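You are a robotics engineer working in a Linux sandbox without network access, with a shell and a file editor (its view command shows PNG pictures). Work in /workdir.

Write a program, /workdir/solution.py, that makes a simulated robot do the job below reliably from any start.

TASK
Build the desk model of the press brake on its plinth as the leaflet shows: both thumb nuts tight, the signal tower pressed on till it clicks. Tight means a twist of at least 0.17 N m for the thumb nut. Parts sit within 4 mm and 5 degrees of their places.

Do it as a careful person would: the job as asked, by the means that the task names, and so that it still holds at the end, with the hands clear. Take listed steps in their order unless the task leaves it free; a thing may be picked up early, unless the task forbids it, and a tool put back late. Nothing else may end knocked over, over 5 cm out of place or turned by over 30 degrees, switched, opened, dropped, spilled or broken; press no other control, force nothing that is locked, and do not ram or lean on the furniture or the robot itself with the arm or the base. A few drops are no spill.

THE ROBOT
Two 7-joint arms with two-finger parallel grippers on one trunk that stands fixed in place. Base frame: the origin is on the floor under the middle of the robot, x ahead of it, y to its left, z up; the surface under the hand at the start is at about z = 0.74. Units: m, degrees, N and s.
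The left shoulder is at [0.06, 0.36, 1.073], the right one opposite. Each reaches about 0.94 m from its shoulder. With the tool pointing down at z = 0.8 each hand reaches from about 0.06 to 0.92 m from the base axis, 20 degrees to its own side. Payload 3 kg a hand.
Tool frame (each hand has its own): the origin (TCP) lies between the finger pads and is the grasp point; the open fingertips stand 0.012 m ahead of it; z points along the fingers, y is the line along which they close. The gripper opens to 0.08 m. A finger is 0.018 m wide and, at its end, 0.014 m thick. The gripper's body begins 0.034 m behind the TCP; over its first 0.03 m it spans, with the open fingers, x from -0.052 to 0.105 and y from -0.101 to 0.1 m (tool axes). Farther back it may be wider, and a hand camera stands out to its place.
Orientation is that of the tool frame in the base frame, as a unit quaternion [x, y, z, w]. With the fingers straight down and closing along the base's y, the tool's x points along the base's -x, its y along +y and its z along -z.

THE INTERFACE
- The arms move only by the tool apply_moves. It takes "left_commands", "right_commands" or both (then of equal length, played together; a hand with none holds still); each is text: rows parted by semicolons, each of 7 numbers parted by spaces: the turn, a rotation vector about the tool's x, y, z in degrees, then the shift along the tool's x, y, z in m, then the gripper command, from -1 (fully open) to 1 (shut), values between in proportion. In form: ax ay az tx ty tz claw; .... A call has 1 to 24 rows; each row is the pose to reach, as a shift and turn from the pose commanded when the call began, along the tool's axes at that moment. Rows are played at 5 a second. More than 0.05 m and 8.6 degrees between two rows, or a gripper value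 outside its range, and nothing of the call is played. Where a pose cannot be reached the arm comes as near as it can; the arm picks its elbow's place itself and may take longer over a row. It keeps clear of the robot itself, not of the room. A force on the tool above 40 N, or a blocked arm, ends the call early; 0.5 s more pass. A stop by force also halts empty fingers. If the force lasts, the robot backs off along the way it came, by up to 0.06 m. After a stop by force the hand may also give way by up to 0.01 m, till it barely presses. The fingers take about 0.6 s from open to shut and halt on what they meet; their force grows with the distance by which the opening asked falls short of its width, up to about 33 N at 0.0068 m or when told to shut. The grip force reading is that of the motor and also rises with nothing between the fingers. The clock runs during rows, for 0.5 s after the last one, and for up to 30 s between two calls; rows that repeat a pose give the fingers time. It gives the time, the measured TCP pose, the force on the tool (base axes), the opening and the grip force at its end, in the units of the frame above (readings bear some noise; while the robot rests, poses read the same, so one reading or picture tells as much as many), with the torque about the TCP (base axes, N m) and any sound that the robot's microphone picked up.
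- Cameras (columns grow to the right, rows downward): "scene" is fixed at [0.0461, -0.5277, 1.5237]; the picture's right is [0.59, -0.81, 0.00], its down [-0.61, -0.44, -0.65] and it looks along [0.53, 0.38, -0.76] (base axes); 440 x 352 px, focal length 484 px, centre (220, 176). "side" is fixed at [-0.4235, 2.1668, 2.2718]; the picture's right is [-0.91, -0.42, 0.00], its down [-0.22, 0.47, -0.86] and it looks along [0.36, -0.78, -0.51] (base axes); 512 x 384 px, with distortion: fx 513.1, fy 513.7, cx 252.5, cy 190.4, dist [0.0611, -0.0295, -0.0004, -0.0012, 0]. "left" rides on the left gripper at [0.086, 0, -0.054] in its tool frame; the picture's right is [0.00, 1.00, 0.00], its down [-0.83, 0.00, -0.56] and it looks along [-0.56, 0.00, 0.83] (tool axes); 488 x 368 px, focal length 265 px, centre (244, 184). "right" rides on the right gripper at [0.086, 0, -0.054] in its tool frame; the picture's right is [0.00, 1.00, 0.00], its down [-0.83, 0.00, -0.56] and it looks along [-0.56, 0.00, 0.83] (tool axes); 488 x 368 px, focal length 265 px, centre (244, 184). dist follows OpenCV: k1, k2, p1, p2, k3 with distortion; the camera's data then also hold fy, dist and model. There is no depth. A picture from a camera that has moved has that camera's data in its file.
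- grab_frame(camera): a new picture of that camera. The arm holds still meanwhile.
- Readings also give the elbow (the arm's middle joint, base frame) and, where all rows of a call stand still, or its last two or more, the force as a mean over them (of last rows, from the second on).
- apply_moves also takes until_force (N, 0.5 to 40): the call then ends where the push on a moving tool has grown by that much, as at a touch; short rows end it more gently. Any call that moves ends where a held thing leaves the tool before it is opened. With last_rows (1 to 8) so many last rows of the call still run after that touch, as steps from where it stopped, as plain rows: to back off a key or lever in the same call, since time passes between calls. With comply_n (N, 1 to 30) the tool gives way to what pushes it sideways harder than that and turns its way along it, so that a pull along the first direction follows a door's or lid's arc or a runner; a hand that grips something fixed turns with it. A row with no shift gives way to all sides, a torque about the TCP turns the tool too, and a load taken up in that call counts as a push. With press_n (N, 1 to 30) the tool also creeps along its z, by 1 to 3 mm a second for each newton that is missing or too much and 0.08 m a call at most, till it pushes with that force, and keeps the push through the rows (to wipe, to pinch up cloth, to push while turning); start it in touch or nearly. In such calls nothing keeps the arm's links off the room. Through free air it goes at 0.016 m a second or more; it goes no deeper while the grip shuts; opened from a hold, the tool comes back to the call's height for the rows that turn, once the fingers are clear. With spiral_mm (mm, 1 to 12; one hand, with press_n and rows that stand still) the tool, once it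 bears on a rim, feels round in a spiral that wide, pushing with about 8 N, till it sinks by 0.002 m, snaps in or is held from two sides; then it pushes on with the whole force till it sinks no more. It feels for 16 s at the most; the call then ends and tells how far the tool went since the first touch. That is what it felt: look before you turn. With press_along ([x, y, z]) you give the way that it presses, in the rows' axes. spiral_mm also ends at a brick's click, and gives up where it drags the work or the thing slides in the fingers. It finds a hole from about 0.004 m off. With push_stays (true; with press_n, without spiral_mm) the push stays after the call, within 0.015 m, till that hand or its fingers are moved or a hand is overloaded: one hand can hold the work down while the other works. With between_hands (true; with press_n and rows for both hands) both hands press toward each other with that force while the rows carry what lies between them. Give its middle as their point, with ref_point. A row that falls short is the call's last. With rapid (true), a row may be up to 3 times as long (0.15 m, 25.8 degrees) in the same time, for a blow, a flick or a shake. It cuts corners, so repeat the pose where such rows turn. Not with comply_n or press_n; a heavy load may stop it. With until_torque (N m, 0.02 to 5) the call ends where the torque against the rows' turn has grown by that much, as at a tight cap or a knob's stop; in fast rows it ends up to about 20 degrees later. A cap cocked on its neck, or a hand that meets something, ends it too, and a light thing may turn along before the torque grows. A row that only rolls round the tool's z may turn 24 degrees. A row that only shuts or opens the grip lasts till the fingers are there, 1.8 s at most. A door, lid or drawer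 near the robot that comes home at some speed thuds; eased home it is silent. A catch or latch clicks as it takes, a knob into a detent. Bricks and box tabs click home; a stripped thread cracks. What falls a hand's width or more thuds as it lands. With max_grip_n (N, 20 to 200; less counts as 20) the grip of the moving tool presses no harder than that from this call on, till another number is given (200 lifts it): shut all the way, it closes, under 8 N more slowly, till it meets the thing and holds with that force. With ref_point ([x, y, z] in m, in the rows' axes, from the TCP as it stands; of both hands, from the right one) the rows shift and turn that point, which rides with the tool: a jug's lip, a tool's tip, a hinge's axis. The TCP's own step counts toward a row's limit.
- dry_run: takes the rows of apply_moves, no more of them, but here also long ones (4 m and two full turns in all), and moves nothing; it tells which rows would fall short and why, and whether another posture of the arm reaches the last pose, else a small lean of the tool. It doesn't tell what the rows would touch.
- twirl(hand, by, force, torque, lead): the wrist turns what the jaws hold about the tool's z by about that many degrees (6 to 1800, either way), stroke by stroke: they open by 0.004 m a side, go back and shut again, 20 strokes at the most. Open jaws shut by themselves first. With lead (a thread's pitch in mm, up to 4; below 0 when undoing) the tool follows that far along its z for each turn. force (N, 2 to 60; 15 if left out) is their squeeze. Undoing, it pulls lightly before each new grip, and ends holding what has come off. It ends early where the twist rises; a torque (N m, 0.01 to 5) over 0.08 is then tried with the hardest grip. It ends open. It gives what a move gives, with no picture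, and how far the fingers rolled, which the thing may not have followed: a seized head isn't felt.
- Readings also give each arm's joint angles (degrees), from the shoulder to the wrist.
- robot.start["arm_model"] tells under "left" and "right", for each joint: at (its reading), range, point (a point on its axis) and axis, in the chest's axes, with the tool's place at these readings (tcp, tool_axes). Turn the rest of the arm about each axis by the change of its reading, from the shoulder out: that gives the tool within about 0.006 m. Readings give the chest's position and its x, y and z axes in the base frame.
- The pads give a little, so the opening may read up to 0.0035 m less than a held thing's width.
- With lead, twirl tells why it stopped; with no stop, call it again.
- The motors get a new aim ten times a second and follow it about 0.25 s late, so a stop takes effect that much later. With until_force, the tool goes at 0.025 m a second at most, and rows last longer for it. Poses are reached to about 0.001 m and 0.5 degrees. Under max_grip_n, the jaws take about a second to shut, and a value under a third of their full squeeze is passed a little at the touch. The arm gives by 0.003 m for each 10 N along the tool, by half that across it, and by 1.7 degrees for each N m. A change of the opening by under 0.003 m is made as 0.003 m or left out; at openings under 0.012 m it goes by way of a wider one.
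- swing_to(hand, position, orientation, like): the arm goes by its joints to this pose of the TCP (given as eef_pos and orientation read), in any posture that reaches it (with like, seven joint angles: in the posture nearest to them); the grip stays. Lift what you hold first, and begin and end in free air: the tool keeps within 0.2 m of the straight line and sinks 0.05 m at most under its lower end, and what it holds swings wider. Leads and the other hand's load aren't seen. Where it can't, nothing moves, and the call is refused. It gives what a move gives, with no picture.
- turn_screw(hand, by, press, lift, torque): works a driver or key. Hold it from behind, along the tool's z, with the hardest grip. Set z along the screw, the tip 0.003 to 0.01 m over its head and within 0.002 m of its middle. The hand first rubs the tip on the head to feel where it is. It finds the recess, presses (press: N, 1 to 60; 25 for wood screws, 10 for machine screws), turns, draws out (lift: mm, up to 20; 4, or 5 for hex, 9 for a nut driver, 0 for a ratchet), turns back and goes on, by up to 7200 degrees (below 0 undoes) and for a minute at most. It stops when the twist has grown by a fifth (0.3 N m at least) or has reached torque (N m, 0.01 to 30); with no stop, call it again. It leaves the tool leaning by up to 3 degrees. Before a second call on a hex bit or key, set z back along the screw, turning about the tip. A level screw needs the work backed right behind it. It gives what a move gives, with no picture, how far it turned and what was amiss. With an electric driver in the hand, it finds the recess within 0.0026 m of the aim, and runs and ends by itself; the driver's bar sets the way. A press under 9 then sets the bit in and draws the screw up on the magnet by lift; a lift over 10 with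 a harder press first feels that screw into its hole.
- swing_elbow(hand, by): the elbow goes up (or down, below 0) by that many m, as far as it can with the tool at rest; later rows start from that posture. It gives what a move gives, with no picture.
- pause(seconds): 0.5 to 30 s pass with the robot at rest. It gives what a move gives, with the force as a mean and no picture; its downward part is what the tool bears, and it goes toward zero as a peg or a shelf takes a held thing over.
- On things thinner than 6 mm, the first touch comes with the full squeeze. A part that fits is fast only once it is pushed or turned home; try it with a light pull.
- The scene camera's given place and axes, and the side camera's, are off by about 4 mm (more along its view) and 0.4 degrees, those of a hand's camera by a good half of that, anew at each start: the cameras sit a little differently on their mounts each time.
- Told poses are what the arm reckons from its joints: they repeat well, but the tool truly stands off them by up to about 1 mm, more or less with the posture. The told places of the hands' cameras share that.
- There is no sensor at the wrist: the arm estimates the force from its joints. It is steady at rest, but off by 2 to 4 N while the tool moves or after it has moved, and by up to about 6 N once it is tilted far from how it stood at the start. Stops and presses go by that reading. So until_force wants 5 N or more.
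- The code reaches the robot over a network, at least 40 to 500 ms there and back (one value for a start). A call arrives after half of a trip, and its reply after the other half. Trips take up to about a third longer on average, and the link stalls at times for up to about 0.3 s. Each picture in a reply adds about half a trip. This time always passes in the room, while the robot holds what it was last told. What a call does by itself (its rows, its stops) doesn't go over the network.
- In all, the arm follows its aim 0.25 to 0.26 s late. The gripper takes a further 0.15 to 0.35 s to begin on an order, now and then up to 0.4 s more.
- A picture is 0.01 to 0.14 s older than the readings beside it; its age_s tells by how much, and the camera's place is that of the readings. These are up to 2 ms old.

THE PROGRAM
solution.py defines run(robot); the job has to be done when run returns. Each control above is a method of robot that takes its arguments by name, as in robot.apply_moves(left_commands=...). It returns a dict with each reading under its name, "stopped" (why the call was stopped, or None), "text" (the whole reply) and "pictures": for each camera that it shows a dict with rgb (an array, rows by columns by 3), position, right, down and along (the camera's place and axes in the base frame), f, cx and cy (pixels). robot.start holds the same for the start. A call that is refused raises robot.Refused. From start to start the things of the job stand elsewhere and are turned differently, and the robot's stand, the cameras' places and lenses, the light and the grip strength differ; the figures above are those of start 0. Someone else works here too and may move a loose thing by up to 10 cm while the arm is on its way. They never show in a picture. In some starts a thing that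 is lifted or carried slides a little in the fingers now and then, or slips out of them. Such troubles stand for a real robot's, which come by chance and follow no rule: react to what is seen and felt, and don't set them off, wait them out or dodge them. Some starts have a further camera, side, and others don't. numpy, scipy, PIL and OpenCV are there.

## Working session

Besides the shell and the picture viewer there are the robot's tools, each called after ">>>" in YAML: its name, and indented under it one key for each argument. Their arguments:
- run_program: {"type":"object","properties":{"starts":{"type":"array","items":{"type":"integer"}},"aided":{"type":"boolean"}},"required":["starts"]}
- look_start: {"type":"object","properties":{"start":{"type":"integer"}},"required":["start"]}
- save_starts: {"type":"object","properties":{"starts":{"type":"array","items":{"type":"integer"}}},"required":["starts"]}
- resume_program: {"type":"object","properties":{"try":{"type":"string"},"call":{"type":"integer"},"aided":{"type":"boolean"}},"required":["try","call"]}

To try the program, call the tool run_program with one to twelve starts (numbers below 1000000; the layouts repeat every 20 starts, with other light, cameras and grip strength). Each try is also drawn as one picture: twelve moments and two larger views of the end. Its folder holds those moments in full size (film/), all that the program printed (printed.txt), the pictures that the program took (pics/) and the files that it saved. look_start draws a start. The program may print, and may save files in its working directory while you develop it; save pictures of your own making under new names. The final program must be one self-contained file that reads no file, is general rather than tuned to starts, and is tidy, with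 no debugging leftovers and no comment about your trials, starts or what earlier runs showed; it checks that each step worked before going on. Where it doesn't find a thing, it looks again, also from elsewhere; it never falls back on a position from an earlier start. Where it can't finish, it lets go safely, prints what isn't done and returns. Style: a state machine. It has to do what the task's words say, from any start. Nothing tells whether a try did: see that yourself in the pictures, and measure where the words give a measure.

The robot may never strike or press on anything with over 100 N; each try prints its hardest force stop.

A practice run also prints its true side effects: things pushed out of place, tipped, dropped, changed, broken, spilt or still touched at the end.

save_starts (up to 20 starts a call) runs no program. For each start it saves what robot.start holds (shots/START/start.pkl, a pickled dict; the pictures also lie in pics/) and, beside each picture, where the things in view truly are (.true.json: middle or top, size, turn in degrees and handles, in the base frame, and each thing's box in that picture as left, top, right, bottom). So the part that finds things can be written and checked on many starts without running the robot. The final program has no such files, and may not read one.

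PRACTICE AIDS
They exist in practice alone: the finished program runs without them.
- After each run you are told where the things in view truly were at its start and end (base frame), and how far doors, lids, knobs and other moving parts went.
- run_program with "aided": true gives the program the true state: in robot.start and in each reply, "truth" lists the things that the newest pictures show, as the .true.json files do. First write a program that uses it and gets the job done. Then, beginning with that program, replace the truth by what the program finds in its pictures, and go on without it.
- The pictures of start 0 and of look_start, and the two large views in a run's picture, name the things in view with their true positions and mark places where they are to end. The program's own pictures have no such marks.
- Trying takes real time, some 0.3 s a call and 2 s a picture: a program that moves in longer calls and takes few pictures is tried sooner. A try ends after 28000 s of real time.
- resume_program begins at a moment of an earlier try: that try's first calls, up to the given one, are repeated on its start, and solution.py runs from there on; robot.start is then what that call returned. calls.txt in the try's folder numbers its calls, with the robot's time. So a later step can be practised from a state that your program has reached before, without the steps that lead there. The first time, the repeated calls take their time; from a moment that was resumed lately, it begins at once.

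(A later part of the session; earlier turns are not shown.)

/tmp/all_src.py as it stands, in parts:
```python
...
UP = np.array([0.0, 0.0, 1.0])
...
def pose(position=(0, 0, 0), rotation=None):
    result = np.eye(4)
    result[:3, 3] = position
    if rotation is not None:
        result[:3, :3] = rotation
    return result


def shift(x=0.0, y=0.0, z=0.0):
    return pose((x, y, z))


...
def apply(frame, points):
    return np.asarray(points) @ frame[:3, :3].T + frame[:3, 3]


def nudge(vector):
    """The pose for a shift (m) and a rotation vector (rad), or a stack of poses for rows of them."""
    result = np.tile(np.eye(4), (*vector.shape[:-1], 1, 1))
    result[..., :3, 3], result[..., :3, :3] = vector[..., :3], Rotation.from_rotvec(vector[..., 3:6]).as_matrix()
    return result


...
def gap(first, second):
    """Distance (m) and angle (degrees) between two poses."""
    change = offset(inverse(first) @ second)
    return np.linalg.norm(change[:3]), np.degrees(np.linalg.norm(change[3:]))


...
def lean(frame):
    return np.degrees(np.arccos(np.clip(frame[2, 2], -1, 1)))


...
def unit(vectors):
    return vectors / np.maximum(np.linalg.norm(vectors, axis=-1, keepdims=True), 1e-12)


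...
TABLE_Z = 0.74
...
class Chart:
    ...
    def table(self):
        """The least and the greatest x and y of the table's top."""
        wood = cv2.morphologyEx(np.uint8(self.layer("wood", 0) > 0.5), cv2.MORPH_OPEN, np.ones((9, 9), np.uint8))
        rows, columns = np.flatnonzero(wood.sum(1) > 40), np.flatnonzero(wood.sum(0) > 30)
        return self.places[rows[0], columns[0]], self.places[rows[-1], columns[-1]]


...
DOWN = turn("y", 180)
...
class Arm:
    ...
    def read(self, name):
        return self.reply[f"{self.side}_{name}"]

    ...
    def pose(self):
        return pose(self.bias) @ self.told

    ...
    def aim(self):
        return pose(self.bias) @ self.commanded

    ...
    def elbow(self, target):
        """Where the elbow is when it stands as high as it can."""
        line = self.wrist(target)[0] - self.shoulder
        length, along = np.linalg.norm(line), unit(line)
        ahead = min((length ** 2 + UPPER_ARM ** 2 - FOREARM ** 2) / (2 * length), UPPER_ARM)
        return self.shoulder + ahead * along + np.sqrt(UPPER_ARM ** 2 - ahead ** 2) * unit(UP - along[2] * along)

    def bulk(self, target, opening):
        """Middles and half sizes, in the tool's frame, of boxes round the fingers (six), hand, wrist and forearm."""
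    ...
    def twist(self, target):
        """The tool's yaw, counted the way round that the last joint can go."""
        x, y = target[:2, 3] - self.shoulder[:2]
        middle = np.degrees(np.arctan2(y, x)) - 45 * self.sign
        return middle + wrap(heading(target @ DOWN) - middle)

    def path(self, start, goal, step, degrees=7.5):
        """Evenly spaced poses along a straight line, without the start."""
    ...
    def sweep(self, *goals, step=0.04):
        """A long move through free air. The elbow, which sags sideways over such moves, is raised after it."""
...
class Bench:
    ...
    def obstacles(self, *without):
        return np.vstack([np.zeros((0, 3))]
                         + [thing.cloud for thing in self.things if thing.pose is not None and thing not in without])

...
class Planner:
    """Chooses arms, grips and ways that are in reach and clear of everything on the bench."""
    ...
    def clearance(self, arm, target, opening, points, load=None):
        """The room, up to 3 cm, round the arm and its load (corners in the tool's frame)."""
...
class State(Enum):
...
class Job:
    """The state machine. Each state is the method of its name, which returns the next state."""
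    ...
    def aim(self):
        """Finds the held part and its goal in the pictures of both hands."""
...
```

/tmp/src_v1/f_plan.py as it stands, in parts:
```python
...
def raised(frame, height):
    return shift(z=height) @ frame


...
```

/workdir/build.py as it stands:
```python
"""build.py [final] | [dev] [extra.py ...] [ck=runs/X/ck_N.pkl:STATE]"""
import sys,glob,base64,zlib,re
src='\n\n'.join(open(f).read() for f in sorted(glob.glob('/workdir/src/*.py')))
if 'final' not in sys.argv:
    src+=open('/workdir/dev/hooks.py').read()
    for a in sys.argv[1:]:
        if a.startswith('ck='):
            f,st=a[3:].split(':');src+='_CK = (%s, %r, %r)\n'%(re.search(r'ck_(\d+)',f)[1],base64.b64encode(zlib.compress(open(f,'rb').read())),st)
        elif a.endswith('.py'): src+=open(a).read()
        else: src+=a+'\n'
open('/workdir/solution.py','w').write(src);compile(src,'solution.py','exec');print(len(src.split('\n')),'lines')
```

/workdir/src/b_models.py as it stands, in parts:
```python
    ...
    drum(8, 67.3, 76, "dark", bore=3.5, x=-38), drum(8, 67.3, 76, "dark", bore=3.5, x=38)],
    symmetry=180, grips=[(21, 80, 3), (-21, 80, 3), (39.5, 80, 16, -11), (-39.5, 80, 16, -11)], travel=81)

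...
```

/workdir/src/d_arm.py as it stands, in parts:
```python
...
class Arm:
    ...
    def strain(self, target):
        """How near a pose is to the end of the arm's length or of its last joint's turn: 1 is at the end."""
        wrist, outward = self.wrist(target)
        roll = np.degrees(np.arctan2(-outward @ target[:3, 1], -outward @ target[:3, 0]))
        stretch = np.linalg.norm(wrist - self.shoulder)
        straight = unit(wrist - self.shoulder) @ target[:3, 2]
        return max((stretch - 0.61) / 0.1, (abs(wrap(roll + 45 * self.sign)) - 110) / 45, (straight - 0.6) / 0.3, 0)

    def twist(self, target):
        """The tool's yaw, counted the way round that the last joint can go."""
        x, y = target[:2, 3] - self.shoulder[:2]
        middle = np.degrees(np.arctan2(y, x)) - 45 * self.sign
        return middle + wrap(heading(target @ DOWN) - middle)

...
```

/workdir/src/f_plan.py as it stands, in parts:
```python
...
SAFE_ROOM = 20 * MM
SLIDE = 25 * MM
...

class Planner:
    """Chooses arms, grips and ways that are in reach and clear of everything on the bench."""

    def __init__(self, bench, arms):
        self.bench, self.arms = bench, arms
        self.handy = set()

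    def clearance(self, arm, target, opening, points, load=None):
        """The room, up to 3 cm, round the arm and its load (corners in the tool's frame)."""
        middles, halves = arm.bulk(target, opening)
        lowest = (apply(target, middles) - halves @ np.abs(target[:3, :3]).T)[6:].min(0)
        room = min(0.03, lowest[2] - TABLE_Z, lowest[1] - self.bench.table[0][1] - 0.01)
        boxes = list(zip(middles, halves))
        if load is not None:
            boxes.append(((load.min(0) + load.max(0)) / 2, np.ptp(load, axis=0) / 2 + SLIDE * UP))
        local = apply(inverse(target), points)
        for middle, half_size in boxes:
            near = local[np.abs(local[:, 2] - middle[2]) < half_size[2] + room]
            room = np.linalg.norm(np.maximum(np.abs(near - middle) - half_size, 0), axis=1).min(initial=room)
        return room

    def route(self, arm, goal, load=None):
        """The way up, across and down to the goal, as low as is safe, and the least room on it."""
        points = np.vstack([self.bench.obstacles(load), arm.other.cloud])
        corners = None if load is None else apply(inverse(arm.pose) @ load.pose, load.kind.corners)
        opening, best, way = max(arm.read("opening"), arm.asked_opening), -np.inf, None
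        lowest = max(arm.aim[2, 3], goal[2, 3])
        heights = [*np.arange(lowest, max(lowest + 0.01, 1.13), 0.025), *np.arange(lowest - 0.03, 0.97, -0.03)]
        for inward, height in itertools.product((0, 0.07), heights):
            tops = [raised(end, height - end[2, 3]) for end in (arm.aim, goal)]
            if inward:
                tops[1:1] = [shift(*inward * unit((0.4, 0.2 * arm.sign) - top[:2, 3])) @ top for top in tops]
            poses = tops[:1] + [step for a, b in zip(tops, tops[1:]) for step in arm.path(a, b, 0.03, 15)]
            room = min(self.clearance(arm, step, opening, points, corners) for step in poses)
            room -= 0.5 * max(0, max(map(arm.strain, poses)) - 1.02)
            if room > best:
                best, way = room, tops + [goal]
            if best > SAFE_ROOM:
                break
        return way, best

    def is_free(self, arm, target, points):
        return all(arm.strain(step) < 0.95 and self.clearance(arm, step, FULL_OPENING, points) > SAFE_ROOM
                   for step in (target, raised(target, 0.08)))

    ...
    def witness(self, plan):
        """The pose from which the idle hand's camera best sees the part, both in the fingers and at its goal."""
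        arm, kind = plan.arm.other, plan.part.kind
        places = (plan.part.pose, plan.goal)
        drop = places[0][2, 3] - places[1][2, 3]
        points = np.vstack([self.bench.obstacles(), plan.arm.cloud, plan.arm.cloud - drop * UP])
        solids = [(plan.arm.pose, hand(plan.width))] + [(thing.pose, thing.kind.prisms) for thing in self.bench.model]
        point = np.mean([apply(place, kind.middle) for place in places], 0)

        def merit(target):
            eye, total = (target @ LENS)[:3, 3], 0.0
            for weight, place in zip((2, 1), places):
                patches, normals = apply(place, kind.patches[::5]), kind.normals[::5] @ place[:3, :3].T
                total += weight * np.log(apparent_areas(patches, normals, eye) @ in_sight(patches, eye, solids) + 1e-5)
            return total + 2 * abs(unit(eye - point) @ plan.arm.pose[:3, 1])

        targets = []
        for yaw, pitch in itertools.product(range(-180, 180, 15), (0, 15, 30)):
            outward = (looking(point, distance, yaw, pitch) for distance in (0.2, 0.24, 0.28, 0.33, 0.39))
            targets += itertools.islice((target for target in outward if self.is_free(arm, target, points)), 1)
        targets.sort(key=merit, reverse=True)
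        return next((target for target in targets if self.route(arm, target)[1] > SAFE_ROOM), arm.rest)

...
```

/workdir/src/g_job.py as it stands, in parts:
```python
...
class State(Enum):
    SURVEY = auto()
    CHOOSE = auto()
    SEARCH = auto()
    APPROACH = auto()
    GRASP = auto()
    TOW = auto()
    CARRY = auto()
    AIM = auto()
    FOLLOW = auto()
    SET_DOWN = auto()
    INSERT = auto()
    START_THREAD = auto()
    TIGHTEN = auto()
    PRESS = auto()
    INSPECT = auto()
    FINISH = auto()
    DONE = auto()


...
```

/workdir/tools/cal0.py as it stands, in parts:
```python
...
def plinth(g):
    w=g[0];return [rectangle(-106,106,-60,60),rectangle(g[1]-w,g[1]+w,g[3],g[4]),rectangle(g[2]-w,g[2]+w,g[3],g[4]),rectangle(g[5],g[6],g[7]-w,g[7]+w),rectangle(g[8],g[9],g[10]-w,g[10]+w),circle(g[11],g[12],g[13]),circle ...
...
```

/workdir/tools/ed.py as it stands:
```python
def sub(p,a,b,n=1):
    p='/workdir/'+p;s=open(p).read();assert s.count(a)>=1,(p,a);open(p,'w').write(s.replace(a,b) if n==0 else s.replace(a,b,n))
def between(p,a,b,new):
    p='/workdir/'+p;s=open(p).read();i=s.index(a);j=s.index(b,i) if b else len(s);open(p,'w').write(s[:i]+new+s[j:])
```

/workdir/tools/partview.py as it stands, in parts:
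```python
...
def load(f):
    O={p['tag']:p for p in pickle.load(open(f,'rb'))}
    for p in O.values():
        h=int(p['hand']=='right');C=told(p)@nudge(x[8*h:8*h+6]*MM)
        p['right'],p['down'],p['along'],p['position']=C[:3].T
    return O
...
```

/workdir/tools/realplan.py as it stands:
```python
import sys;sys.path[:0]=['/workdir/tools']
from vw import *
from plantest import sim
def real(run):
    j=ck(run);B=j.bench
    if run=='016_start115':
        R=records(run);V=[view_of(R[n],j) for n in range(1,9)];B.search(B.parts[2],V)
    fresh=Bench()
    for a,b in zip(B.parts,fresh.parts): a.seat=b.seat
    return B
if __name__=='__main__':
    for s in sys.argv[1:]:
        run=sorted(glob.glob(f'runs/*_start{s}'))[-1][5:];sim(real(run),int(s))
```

```bash
cd /workdir && sed -i 's/(39.5, 80, 16, -11), (-39.5, 80, 16, -11)/(41, 81.5, 16, -7), (-41, 81.5, 16, -7)/' src/b_models.py && cat > tools/mock.py <<'E'
"""logic test: ideal robot, no pictures"""
import sys,time;sys.path[:0]=['/workdir/tools']
from realplan import *
import data as D
class Rob:
    class Refused(Exception): pass
    def __init__(s,n):
        s.start=pickle.load(open(f'shots/{n%20}/start.pkl','rb'));s.r={k:v for k,v in s.start.items() if k.startswith(('left','right'))};s.t=0;s.n=0;s.low=[]
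    def swing_elbow(s,**k): return dict(s.r,stopped=None)
    def apply_moves(s,**k):
        side='left' if 'left_commands' in k else 'right';arm=s.job.arms[side=='right']
        rows=np.array([r.split() for r in k[side+'_commands'].split(';')],float);assert 1<=len(rows)<=24,len(rows)
        T=pose(s.r[side+'_eef_pos'],Rotation.from_quat(s.r[side+'_orientation']).as_matrix());prev=np.eye(4)
        for r in rows:
            P=nudge(np.r_[r[3:6],np.radians(r[:3])]);d,a=gap(prev,P);assert d<=.05 and a<=(24 if d<.001 and np.abs(r[:2]).max()<.01 else 8.6),(d,a);prev=P;assert -1<=r[6]<=1
        T=T@P;s.r[side+'_eef_pos']=T[:3,3];s.r[side+'_orientation']=Rotation.from_matrix(T[:3,:3]).as_quat();s.t+=len(rows)*.2+.8;s.n+=1
        o=(1-rows[-1,6])*.04;p=s.job.plan;s.r[side+'_opening']=max(o,p.width-.001) if p and p.arm is arm else o
        s.r[side+'_elbow']=arm.elbow(T);x,y=T[:2,3]-arm.shoulder[:2]
        s.r[side+'_joint angles']=[0]*6+[arm.sign*(arm.twist(T)-np.degrees(np.arctan2(y,x)))]
        out=dict(s.r,stopped='the torque grew' if 'until_torque' in k else None)
        if 'press_n' in k: out['heard']='snap'
        return out
def mock(n,fail={}):
    run=sorted(glob.glob(f'runs/*_start{n}'))[-1][5:];B=real(run);r=Rob(n);j=Job(r);r.job=j;j.bench=j.planner.bench=B
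    calls=Counter()
    def stub(name):
        def f(*a,**k): calls[name]+=1;return calls[name] not in fail.get(name,())
        setattr(B,name,f)
    for m in('recognise','locate_model','check_hold','find_at_seat','search'): stub(m)
    B.locate_seat=lambda part,v:B.plinth.pose@part.seat
    old=D.align;D.align=lambda *a,**k:None
    for a in j.arms:
        a.look=lambda:None;a.sweep(a.rest)
    route=j.planner.route;low=[]
    def r2(arm,goal,load=None):
        w=route(arm,goal,load)
        if w[1]<.012 and sys._getframe(1).f_code.co_name!='<genexpr>': low.append((sys._getframe(2).f_code.co_name,j.plan.part.kind.name,round(w[1]*1e3)))
        return w
    j.planner.route=r2
    t=time.time();j.run(State.CHOOSE);D.align=old;print(n,'sim %.0f calls %d cpu %.0f'%(r.t,r.n,time.time()-t),low,flush=True)
if __name__=='__main__':
    for a in sys.argv[1:]:
        n,_,f=a.partition(':');mock(int(n),eval(f) if f else {})
E
(python tools/mock.py 105 107 112 103 "100:dict(locate_model=[3,8],find_at_seat=[5])" & python tools/mock.py 114 106 118 108 "102:dict(locate_model=[3],search=[1])"; wait)
```

```text
Traceback (most recent call last):
  File "/workdir/tools/mock.py", line 43, in <module>
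    n,_,f=a.partition(':');mock(int(n),eval(f) if f else {})
                           ~~~~^^^^^^^^^^^^^^^^^^^^^^^^^^^^^
  File "/workdir/tools/mock.py", line 40, in mock
    t=time.time();j.run(State.CHOOSE);D.align=old;print(n,'sim %.0f calls %d cpu %.0f'%(r.t,r.n,time.time()-t),low,flush=True)
                  ~~~~~^^^^^^^^^^^^^^
  File "/tmp/all_src.py", line 1251, in run
    state = getattr(self, state.name.lower())()
  File "/tmp/all_src.py", line 1477, in insert
    return State.START_THREAD if kind is NUT else FASTENING.get(kind, State.RELEASE)
                                                                      ^^^^^^^^^^^^^
AttributeError: type object 'State' has no attribute 'RELEASE'
Traceback (most recent call last):
  File "/workdir/tools/mock.py", line 43, in <module>
    n,_,f=a.partition(':');mock(int(n),eval(f) if f else {})
                           ~~~~^^^^^^^^^^^^^^^^^^^^^^^^^^^^^
  File "/workdir/tools/mock.py", line 40, in mock
    t=time.time();j.run(State.CHOOSE);D.align=old;print(n,'sim %.0f calls %d cpu %.0f'%(r.t,r.n,time.time()-t),low,flush=True)
                  ~~~~~^^^^^^^^^^^^^^
  File "/tmp/all_src.py", line 1251, in run
    state = getattr(self, state.name.lower())()
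  File "/tmp/all_src.py", line 1477, in insert
    return State.START_THREAD if kind is NUT else FASTENING.get(kind, State.RELEASE)
                                                                      ^^^^^^^^^^^^^
AttributeError: type object 'State' has no attribute 'RELEASE'
```

```bash
cd /workdir && sed -i 's/^    INSPECT = auto()/    RELEASE = auto()\n    INSPECT = auto()/' src/g_job.py && (python tools/mock.py 105 107 112 103 "100:dict(locate_model=[3,8],find_at_seat=[5])" & python tools/mock.py 114 106 118 108 "102:dict(locate_model=[3],search=[1])"; wait)
```

```text
Traceback (most recent call last):
  File "/workdir/tools/mock.py", line 43, in <module>
    n,_,f=a.partition(':');mock(int(n),eval(f) if f else {})
                           ~~~~^^^^^^^^^^^^^^^^^^^^^^^^^^^^^
  File "/workdir/tools/mock.py", line 40, in mock
    t=time.time();j.run(State.CHOOSE);D.align=old;print(n,'sim %.0f calls %d cpu %.0f'%(r.t,r.n,time.time()-t),low,flush=True)
                  ~~~~~^^^^^^^^^^^^^^
  File "/tmp/all_src.py", line 1252, in run
    state = getattr(self, state.name.lower())()
  File "/tmp/all_src.py", line 1548, in inspect
    part.fitted = distance < 3 * MM and angle < 4 and (part.fastened or part.kind not in FASTENING)
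                                                       ^^^^^^^^^^^^^
AttributeError: 'Thing' object has no attribute 'fastened'
Traceback (most recent call last):
  File "/workdir/tools/mock.py", line 43, in <module>
    n,_,f=a.partition(':');mock(int(n),eval(f) if f else {})
                           ~~~~^^^^^^^^^^^^^^^^^^^^^^^^^^^^^
  File "/workdir/tools/mock.py", line 40, in mock
    t=time.time();j.run(State.CHOOSE);D.align=old;print(n,'sim %.0f calls %d cpu %.0f'%(r.t,r.n,time.time()-t),low,flush=True)
                  ~~~~~^^^^^^^^^^^^^^
  File "/tmp/all_src.py", line 1252, in run
    state = getattr(self, state.name.lower())()
  File "/tmp/all_src.py", line 1548, in inspect
    part.fitted = distance < 3 * MM and angle < 4 and (part.fastened or part.kind not in FASTENING)
                                                       ^^^^^^^^^^^^^
AttributeError: 'Thing' object has no attribute 'fastened'
```

```bash
cd /workdir && sed -i 's/: a.seat=b.seat/: a.seat=b.seat;a.fastened=False/' tools/realplan.py && (python tools/mock.py 105 107 112 103 "100:dict(locate_model=[3,8],find_at_seat=[5])" & python tools/mock.py 114 106 118 108 "102:dict(locate_model=[3],search=[1])"; wait)
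```

```text
The model is built.
114 sim 1021 calls 359 cpu 28 [('carry', 'fence post', 0)]
The model is built.
105 sim 931 calls 329 cpu 35 [('carry', 'fence post', 6), ('carry', 'fence panel', 1)]
The model is built.
106 sim 932 calls 333 cpu 25 [('carry', 'die', 10)]
The model is built.
107 sim 1034 calls 360 cpu 24 []
The model is built.
118 sim 860 calls 310 cpu 12 [('approach', 'drive housing', 0), ('carry', 'drive housing', 0)]
The model is built.
112 sim 875 calls 314 cpu 12 [('carry', 'fence post', 10)]
The model is built.
108 sim 951 calls 336 cpu 15 [('carry', 'fence post', 0)]
Not done: bed, die, side frame, side frame, ram, tie bar, drive housing, drive housing, top cover, thumb nut, thumb nut, fence post, fence post, signal tower, fence panel
102 sim 107 calls 34 cpu 1 []
The model is built.
103 sim 1038 calls 363 cpu 16 [('carry', 'ram', 2)]
The model is built.
100 sim 1061 calls 370 cpu 15 []
```

```bash
cd /workdir && python - <<'E'
import sys;sys.path[:0]=['tools']
from ed import *
p='src/f_plan.py'
between(p,'        heights = [*np.arange(lowest','            poses = tops[:1]','''        for inward, height in itertools.product((0, 0.07, 0.14, 0.21), np.arange(lowest, max(lowest, 1.12) + 0.01, 0.025)):
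            tops = [arm.highest(end, height) for end in (arm.aim, goal)]
            if inward:
                tops[1:1] = [arm.highest(shift(*inward * unit((0.4, 0.2 * arm.sign) - top[:2, 3])) @ top, height)
                             for top in tops]
''')
sub('src/d_arm.py','''    def twist(self''','''    def highest(self, target, height):
        """The pose straight above the target that is as near to the height as the arm reaches."""
        above = (raised(target, rise) for rise in np.arange(height - target[2, 3], 0, -0.01))
        return next((top for top in above if self.strain(top) <= 1), target)

    def twist(self''')
E
(python tools/mock.py 105 112 103  & python tools/mock.py 114 106 118 108 ; wait)
```

```text
The model is built.
105 sim 935 calls 330 cpu 15 [('carry', 'fence panel', 6)]
The model is built.
114 sim 1014 calls 359 cpu 15 [('carry', 'fence post', 0)]
The model is built.
112 sim 875 calls 314 cpu 12 [('carry', 'fence post', 10)]
The model is built.
106 sim 932 calls 333 cpu 12 [('carry', 'die', 10)]
The model is built.
118 sim 866 calls 312 cpu 12 [('approach', 'drive housing', 0), ('carry', 'drive housing', 0)]
The model is built.
103 sim 1032 calls 359 cpu 14 []
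The model is built.
108 sim 954 calls 336 cpu 15 [('carry', 'fence post', 9)]
```

```bash
cd /workdir && cat > /tmp/t.py <<'E'
import sys;sys.path[:0]=['/workdir/tools']
from mock import *
old=Planner.route
def route(self,arm,goal,load=None):
    w=old(self,arm,goal,load)
    if w[1]<.011 and sys._getframe(2).f_code.co_name=='travel':
        print('room',w[1]);corners=None if load is None else apply(inverse(arm.pose)@load.pose,load.kind.corners)
        for T in [arm.aim]+w[0]:
            r=[(round(1e3*self.clearance(arm,T,max(arm.read('opening'),arm.asked_opening),t.cloud,corners)),t.kind.name) for t in self.bench.things if t is not load]
            print('  ',T[:3,3]*1e3,'tw %.0f lean %.0f strain %.2f'%(arm.twist(T),lean(T@DOWN),arm.strain(T)),min(r))
    return w
Planner.route=route
for n in sys.argv[1:]:mock(int(n))
E
python /tmp/t.py 114 105 > /tmp/a & python /tmp/t.py 118; wait; cat /tmp/a
```

```text
room 0.0
   [559.12 -14.64 917.  ] tw 90 lean 8 strain 0.00 (24, 'side frame')
   [559.12 -14.64 917.  ] tw 90 lean 8 strain 0.00 (24, 'side frame')
   [447.97 135.45 917.  ] tw 111 lean 40 strain 0.19 (30, 'back gauge')
   [447.97 135.45 822.6 ] tw 111 lean 40 strain 0.21 (28, 'drive housing')
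room 0.0
   [447.97 135.44 822.6 ] tw 111 lean 40 strain 0.21 (30, 'back gauge')
   [447.97 135.44 942.5 ] tw 111 lean 40 strain 0.21 (30, 'back gauge')
   [557.17 -96.63 942.5 ] tw -90 lean 40 strain 0.85 (0, 'ram')
   [557.17 -96.63 942.5 ] tw -90 lean 40 strain 0.85 (0, 'ram')
The model is built.
118 sim 866 calls 312 cpu 13 [('approach', 'drive housing', 0), ('carry', 'drive housing', 0)]
room 0.0
   [ 766.34 -332.33  898.  ] tw 0 lean 27 strain 0.00 (1, 'fence post')
   [ 766.34 -332.33  898.  ] tw 0 lean 27 strain 0.00 (1, 'fence post')
   [722.4   60.88 898.  ] tw -60 lean 27 strain 0.97 (0, 'side frame')
   [722.4   60.88 893.  ] tw -60 lean 27 strain 0.97 (0, 'side frame')
The model is built.
114 sim 1014 calls 359 cpu 14 [('carry', 'fence post', 0)]
room 0.006074367568633298
   [ 783.09 -239.79  869.5 ] tw -13 lean 0 strain 0.35 (6, 'rack of frames')
   [ 783.09 -239.79 1105.8 ] tw -13 lean 0 strain 0.78 (30, 'back gauge')
   [ 713.47 -232.56 1105.8 ] tw -13 lean 0 strain 0.16 (30, 'back gauge')
   [ 644.27   61.19 1105.8 ] tw 104 lean 0 strain 0.66 (30, 'back gauge')
   [692.09 112.31 975.8 ] tw 104 lean 0 strain 1.00 (14, 'tie bar')
   [692.09 112.31 955.8 ] tw 104 lean 0 strain 0.97 (0, 'fence post')
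The model is built.
105 sim 935 calls 330 cpu 14 [('carry', 'fence panel', 6)]
```

```bash
cd /workdir && python - <<'E'
import sys;sys.path[:0]=['tools']
from ed import *
p='src/f_plan.py'
between(p,'    def clearance(','    def is_free','''    def clearance(self, arm, target, opening, points):
        """The room round the arm."""
        middles, halves = arm.bulk(target, opening)
        lowest = (apply(target, middles) - halves @ np.abs(target[:3, :3]).T)[6:].min(0)
        return min(room_round(target, zip(middles, halves), points),
                   lowest[2] - TABLE_Z, lowest[1] - self.bench.table[0][1] - 0.01)

    def route(self, arm, goal, load=None):
        """The way up, across and down to the goal, as low as is safe, and its risk, which is 0 for a safe one."""
        points = np.vstack([self.bench.obstacles(load), arm.other.cloud])
        opening, least, way = max(arm.read("opening"), arm.asked_opening), np.inf, None

        def risk(target):
            room = self.clearance(arm, target, opening, points)
            if load:
                box = load.kind.middle, np.ptp(load.kind.corners, axis=0) / 2 + SLIDE * UP
                room = min(room, room_round(target @ inverse(arm.pose) @ load.pose, [box], points))
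            return max(0, 1 - room / SAFE_ROOM) ** 2 + 20 * max(0, arm.strain(target) - 1.02)

        lowest = max(arm.aim[2, 3], goal[2, 3])
        for inward, height in itertools.product((0, 0.07, 0.14, 0.21), [lowest, *np.arange(lowest + 0.025, 1.13, 0.025)]):
            tops = [arm.highest(end, height) for end in (arm.aim, goal)]
            if inward:
                tops[1:1] = [arm.highest(shift(*inward * unit((0.4, 0.2 * arm.sign) - top[:2, 3])) @ top, height)
                             for top in tops]
            total = sum(risk(step) for a, b in zip(tops, tops[1:]) for step in [a, *arm.path(a, b, 0.03, 15)])
            if total < least:
                least, way = total, tops + [goal]
            if least == 0:
                break
        return way, least

''')
sub(p,'class Planner:','''def room_round(frame, boxes, points):
    """The least distance, up to 3 cm, of the points from the boxes (each a middle and half sizes, in the frame)."""
    room, local = 0.03, apply(inverse(frame), points)
    for middle, half_size in boxes:
        near = local[np.abs(local[:, 2] - middle[2]) < half_size[2] + room]
        room = np.linalg.norm(np.maximum(np.abs(near - middle) - half_size, 0), axis=1).min(initial=room)
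    return room


class Planner:''')
sub(p,'self.route(arm, target)[1] > SAFE_ROOM','self.route(arm, target)[1] == 0')
sub('tools/mock.py','w[1]<.012','w[1]>.2');sub('tools/mock.py','round(w[1]*1e3)','round(float(w[1]),1)')
E
(python tools/mock.py 105 112 103 107 & python tools/mock.py 114 106 118 108 ; wait); python build.py
```

```text
The model is built.
105 sim 935 calls 330 cpu 15 []
The model is built.
114 sim 1018 calls 360 cpu 16 [('carry', 'fence post', 0.9)]
The model is built.
112 sim 875 calls 314 cpu 11 []
The model is built.
106 sim 929 calls 332 cpu 13 [('carry', 'die', 0.3)]
The model is built.
103 sim 1031 calls 359 cpu 15 []
The model is built.
118 sim 869 calls 313 cpu 14 [('approach', 'drive housing', 1.9), ('carry', 'drive housing', 3.1)]
The model is built.
107 sim 1035 calls 359 cpu 18 [('carry', 'fence panel', 0.2)]
The model is built.
108 sim 954 calls 336 cpu 16 [('carry', 'fence post', 0.4)]
1663 lines
```

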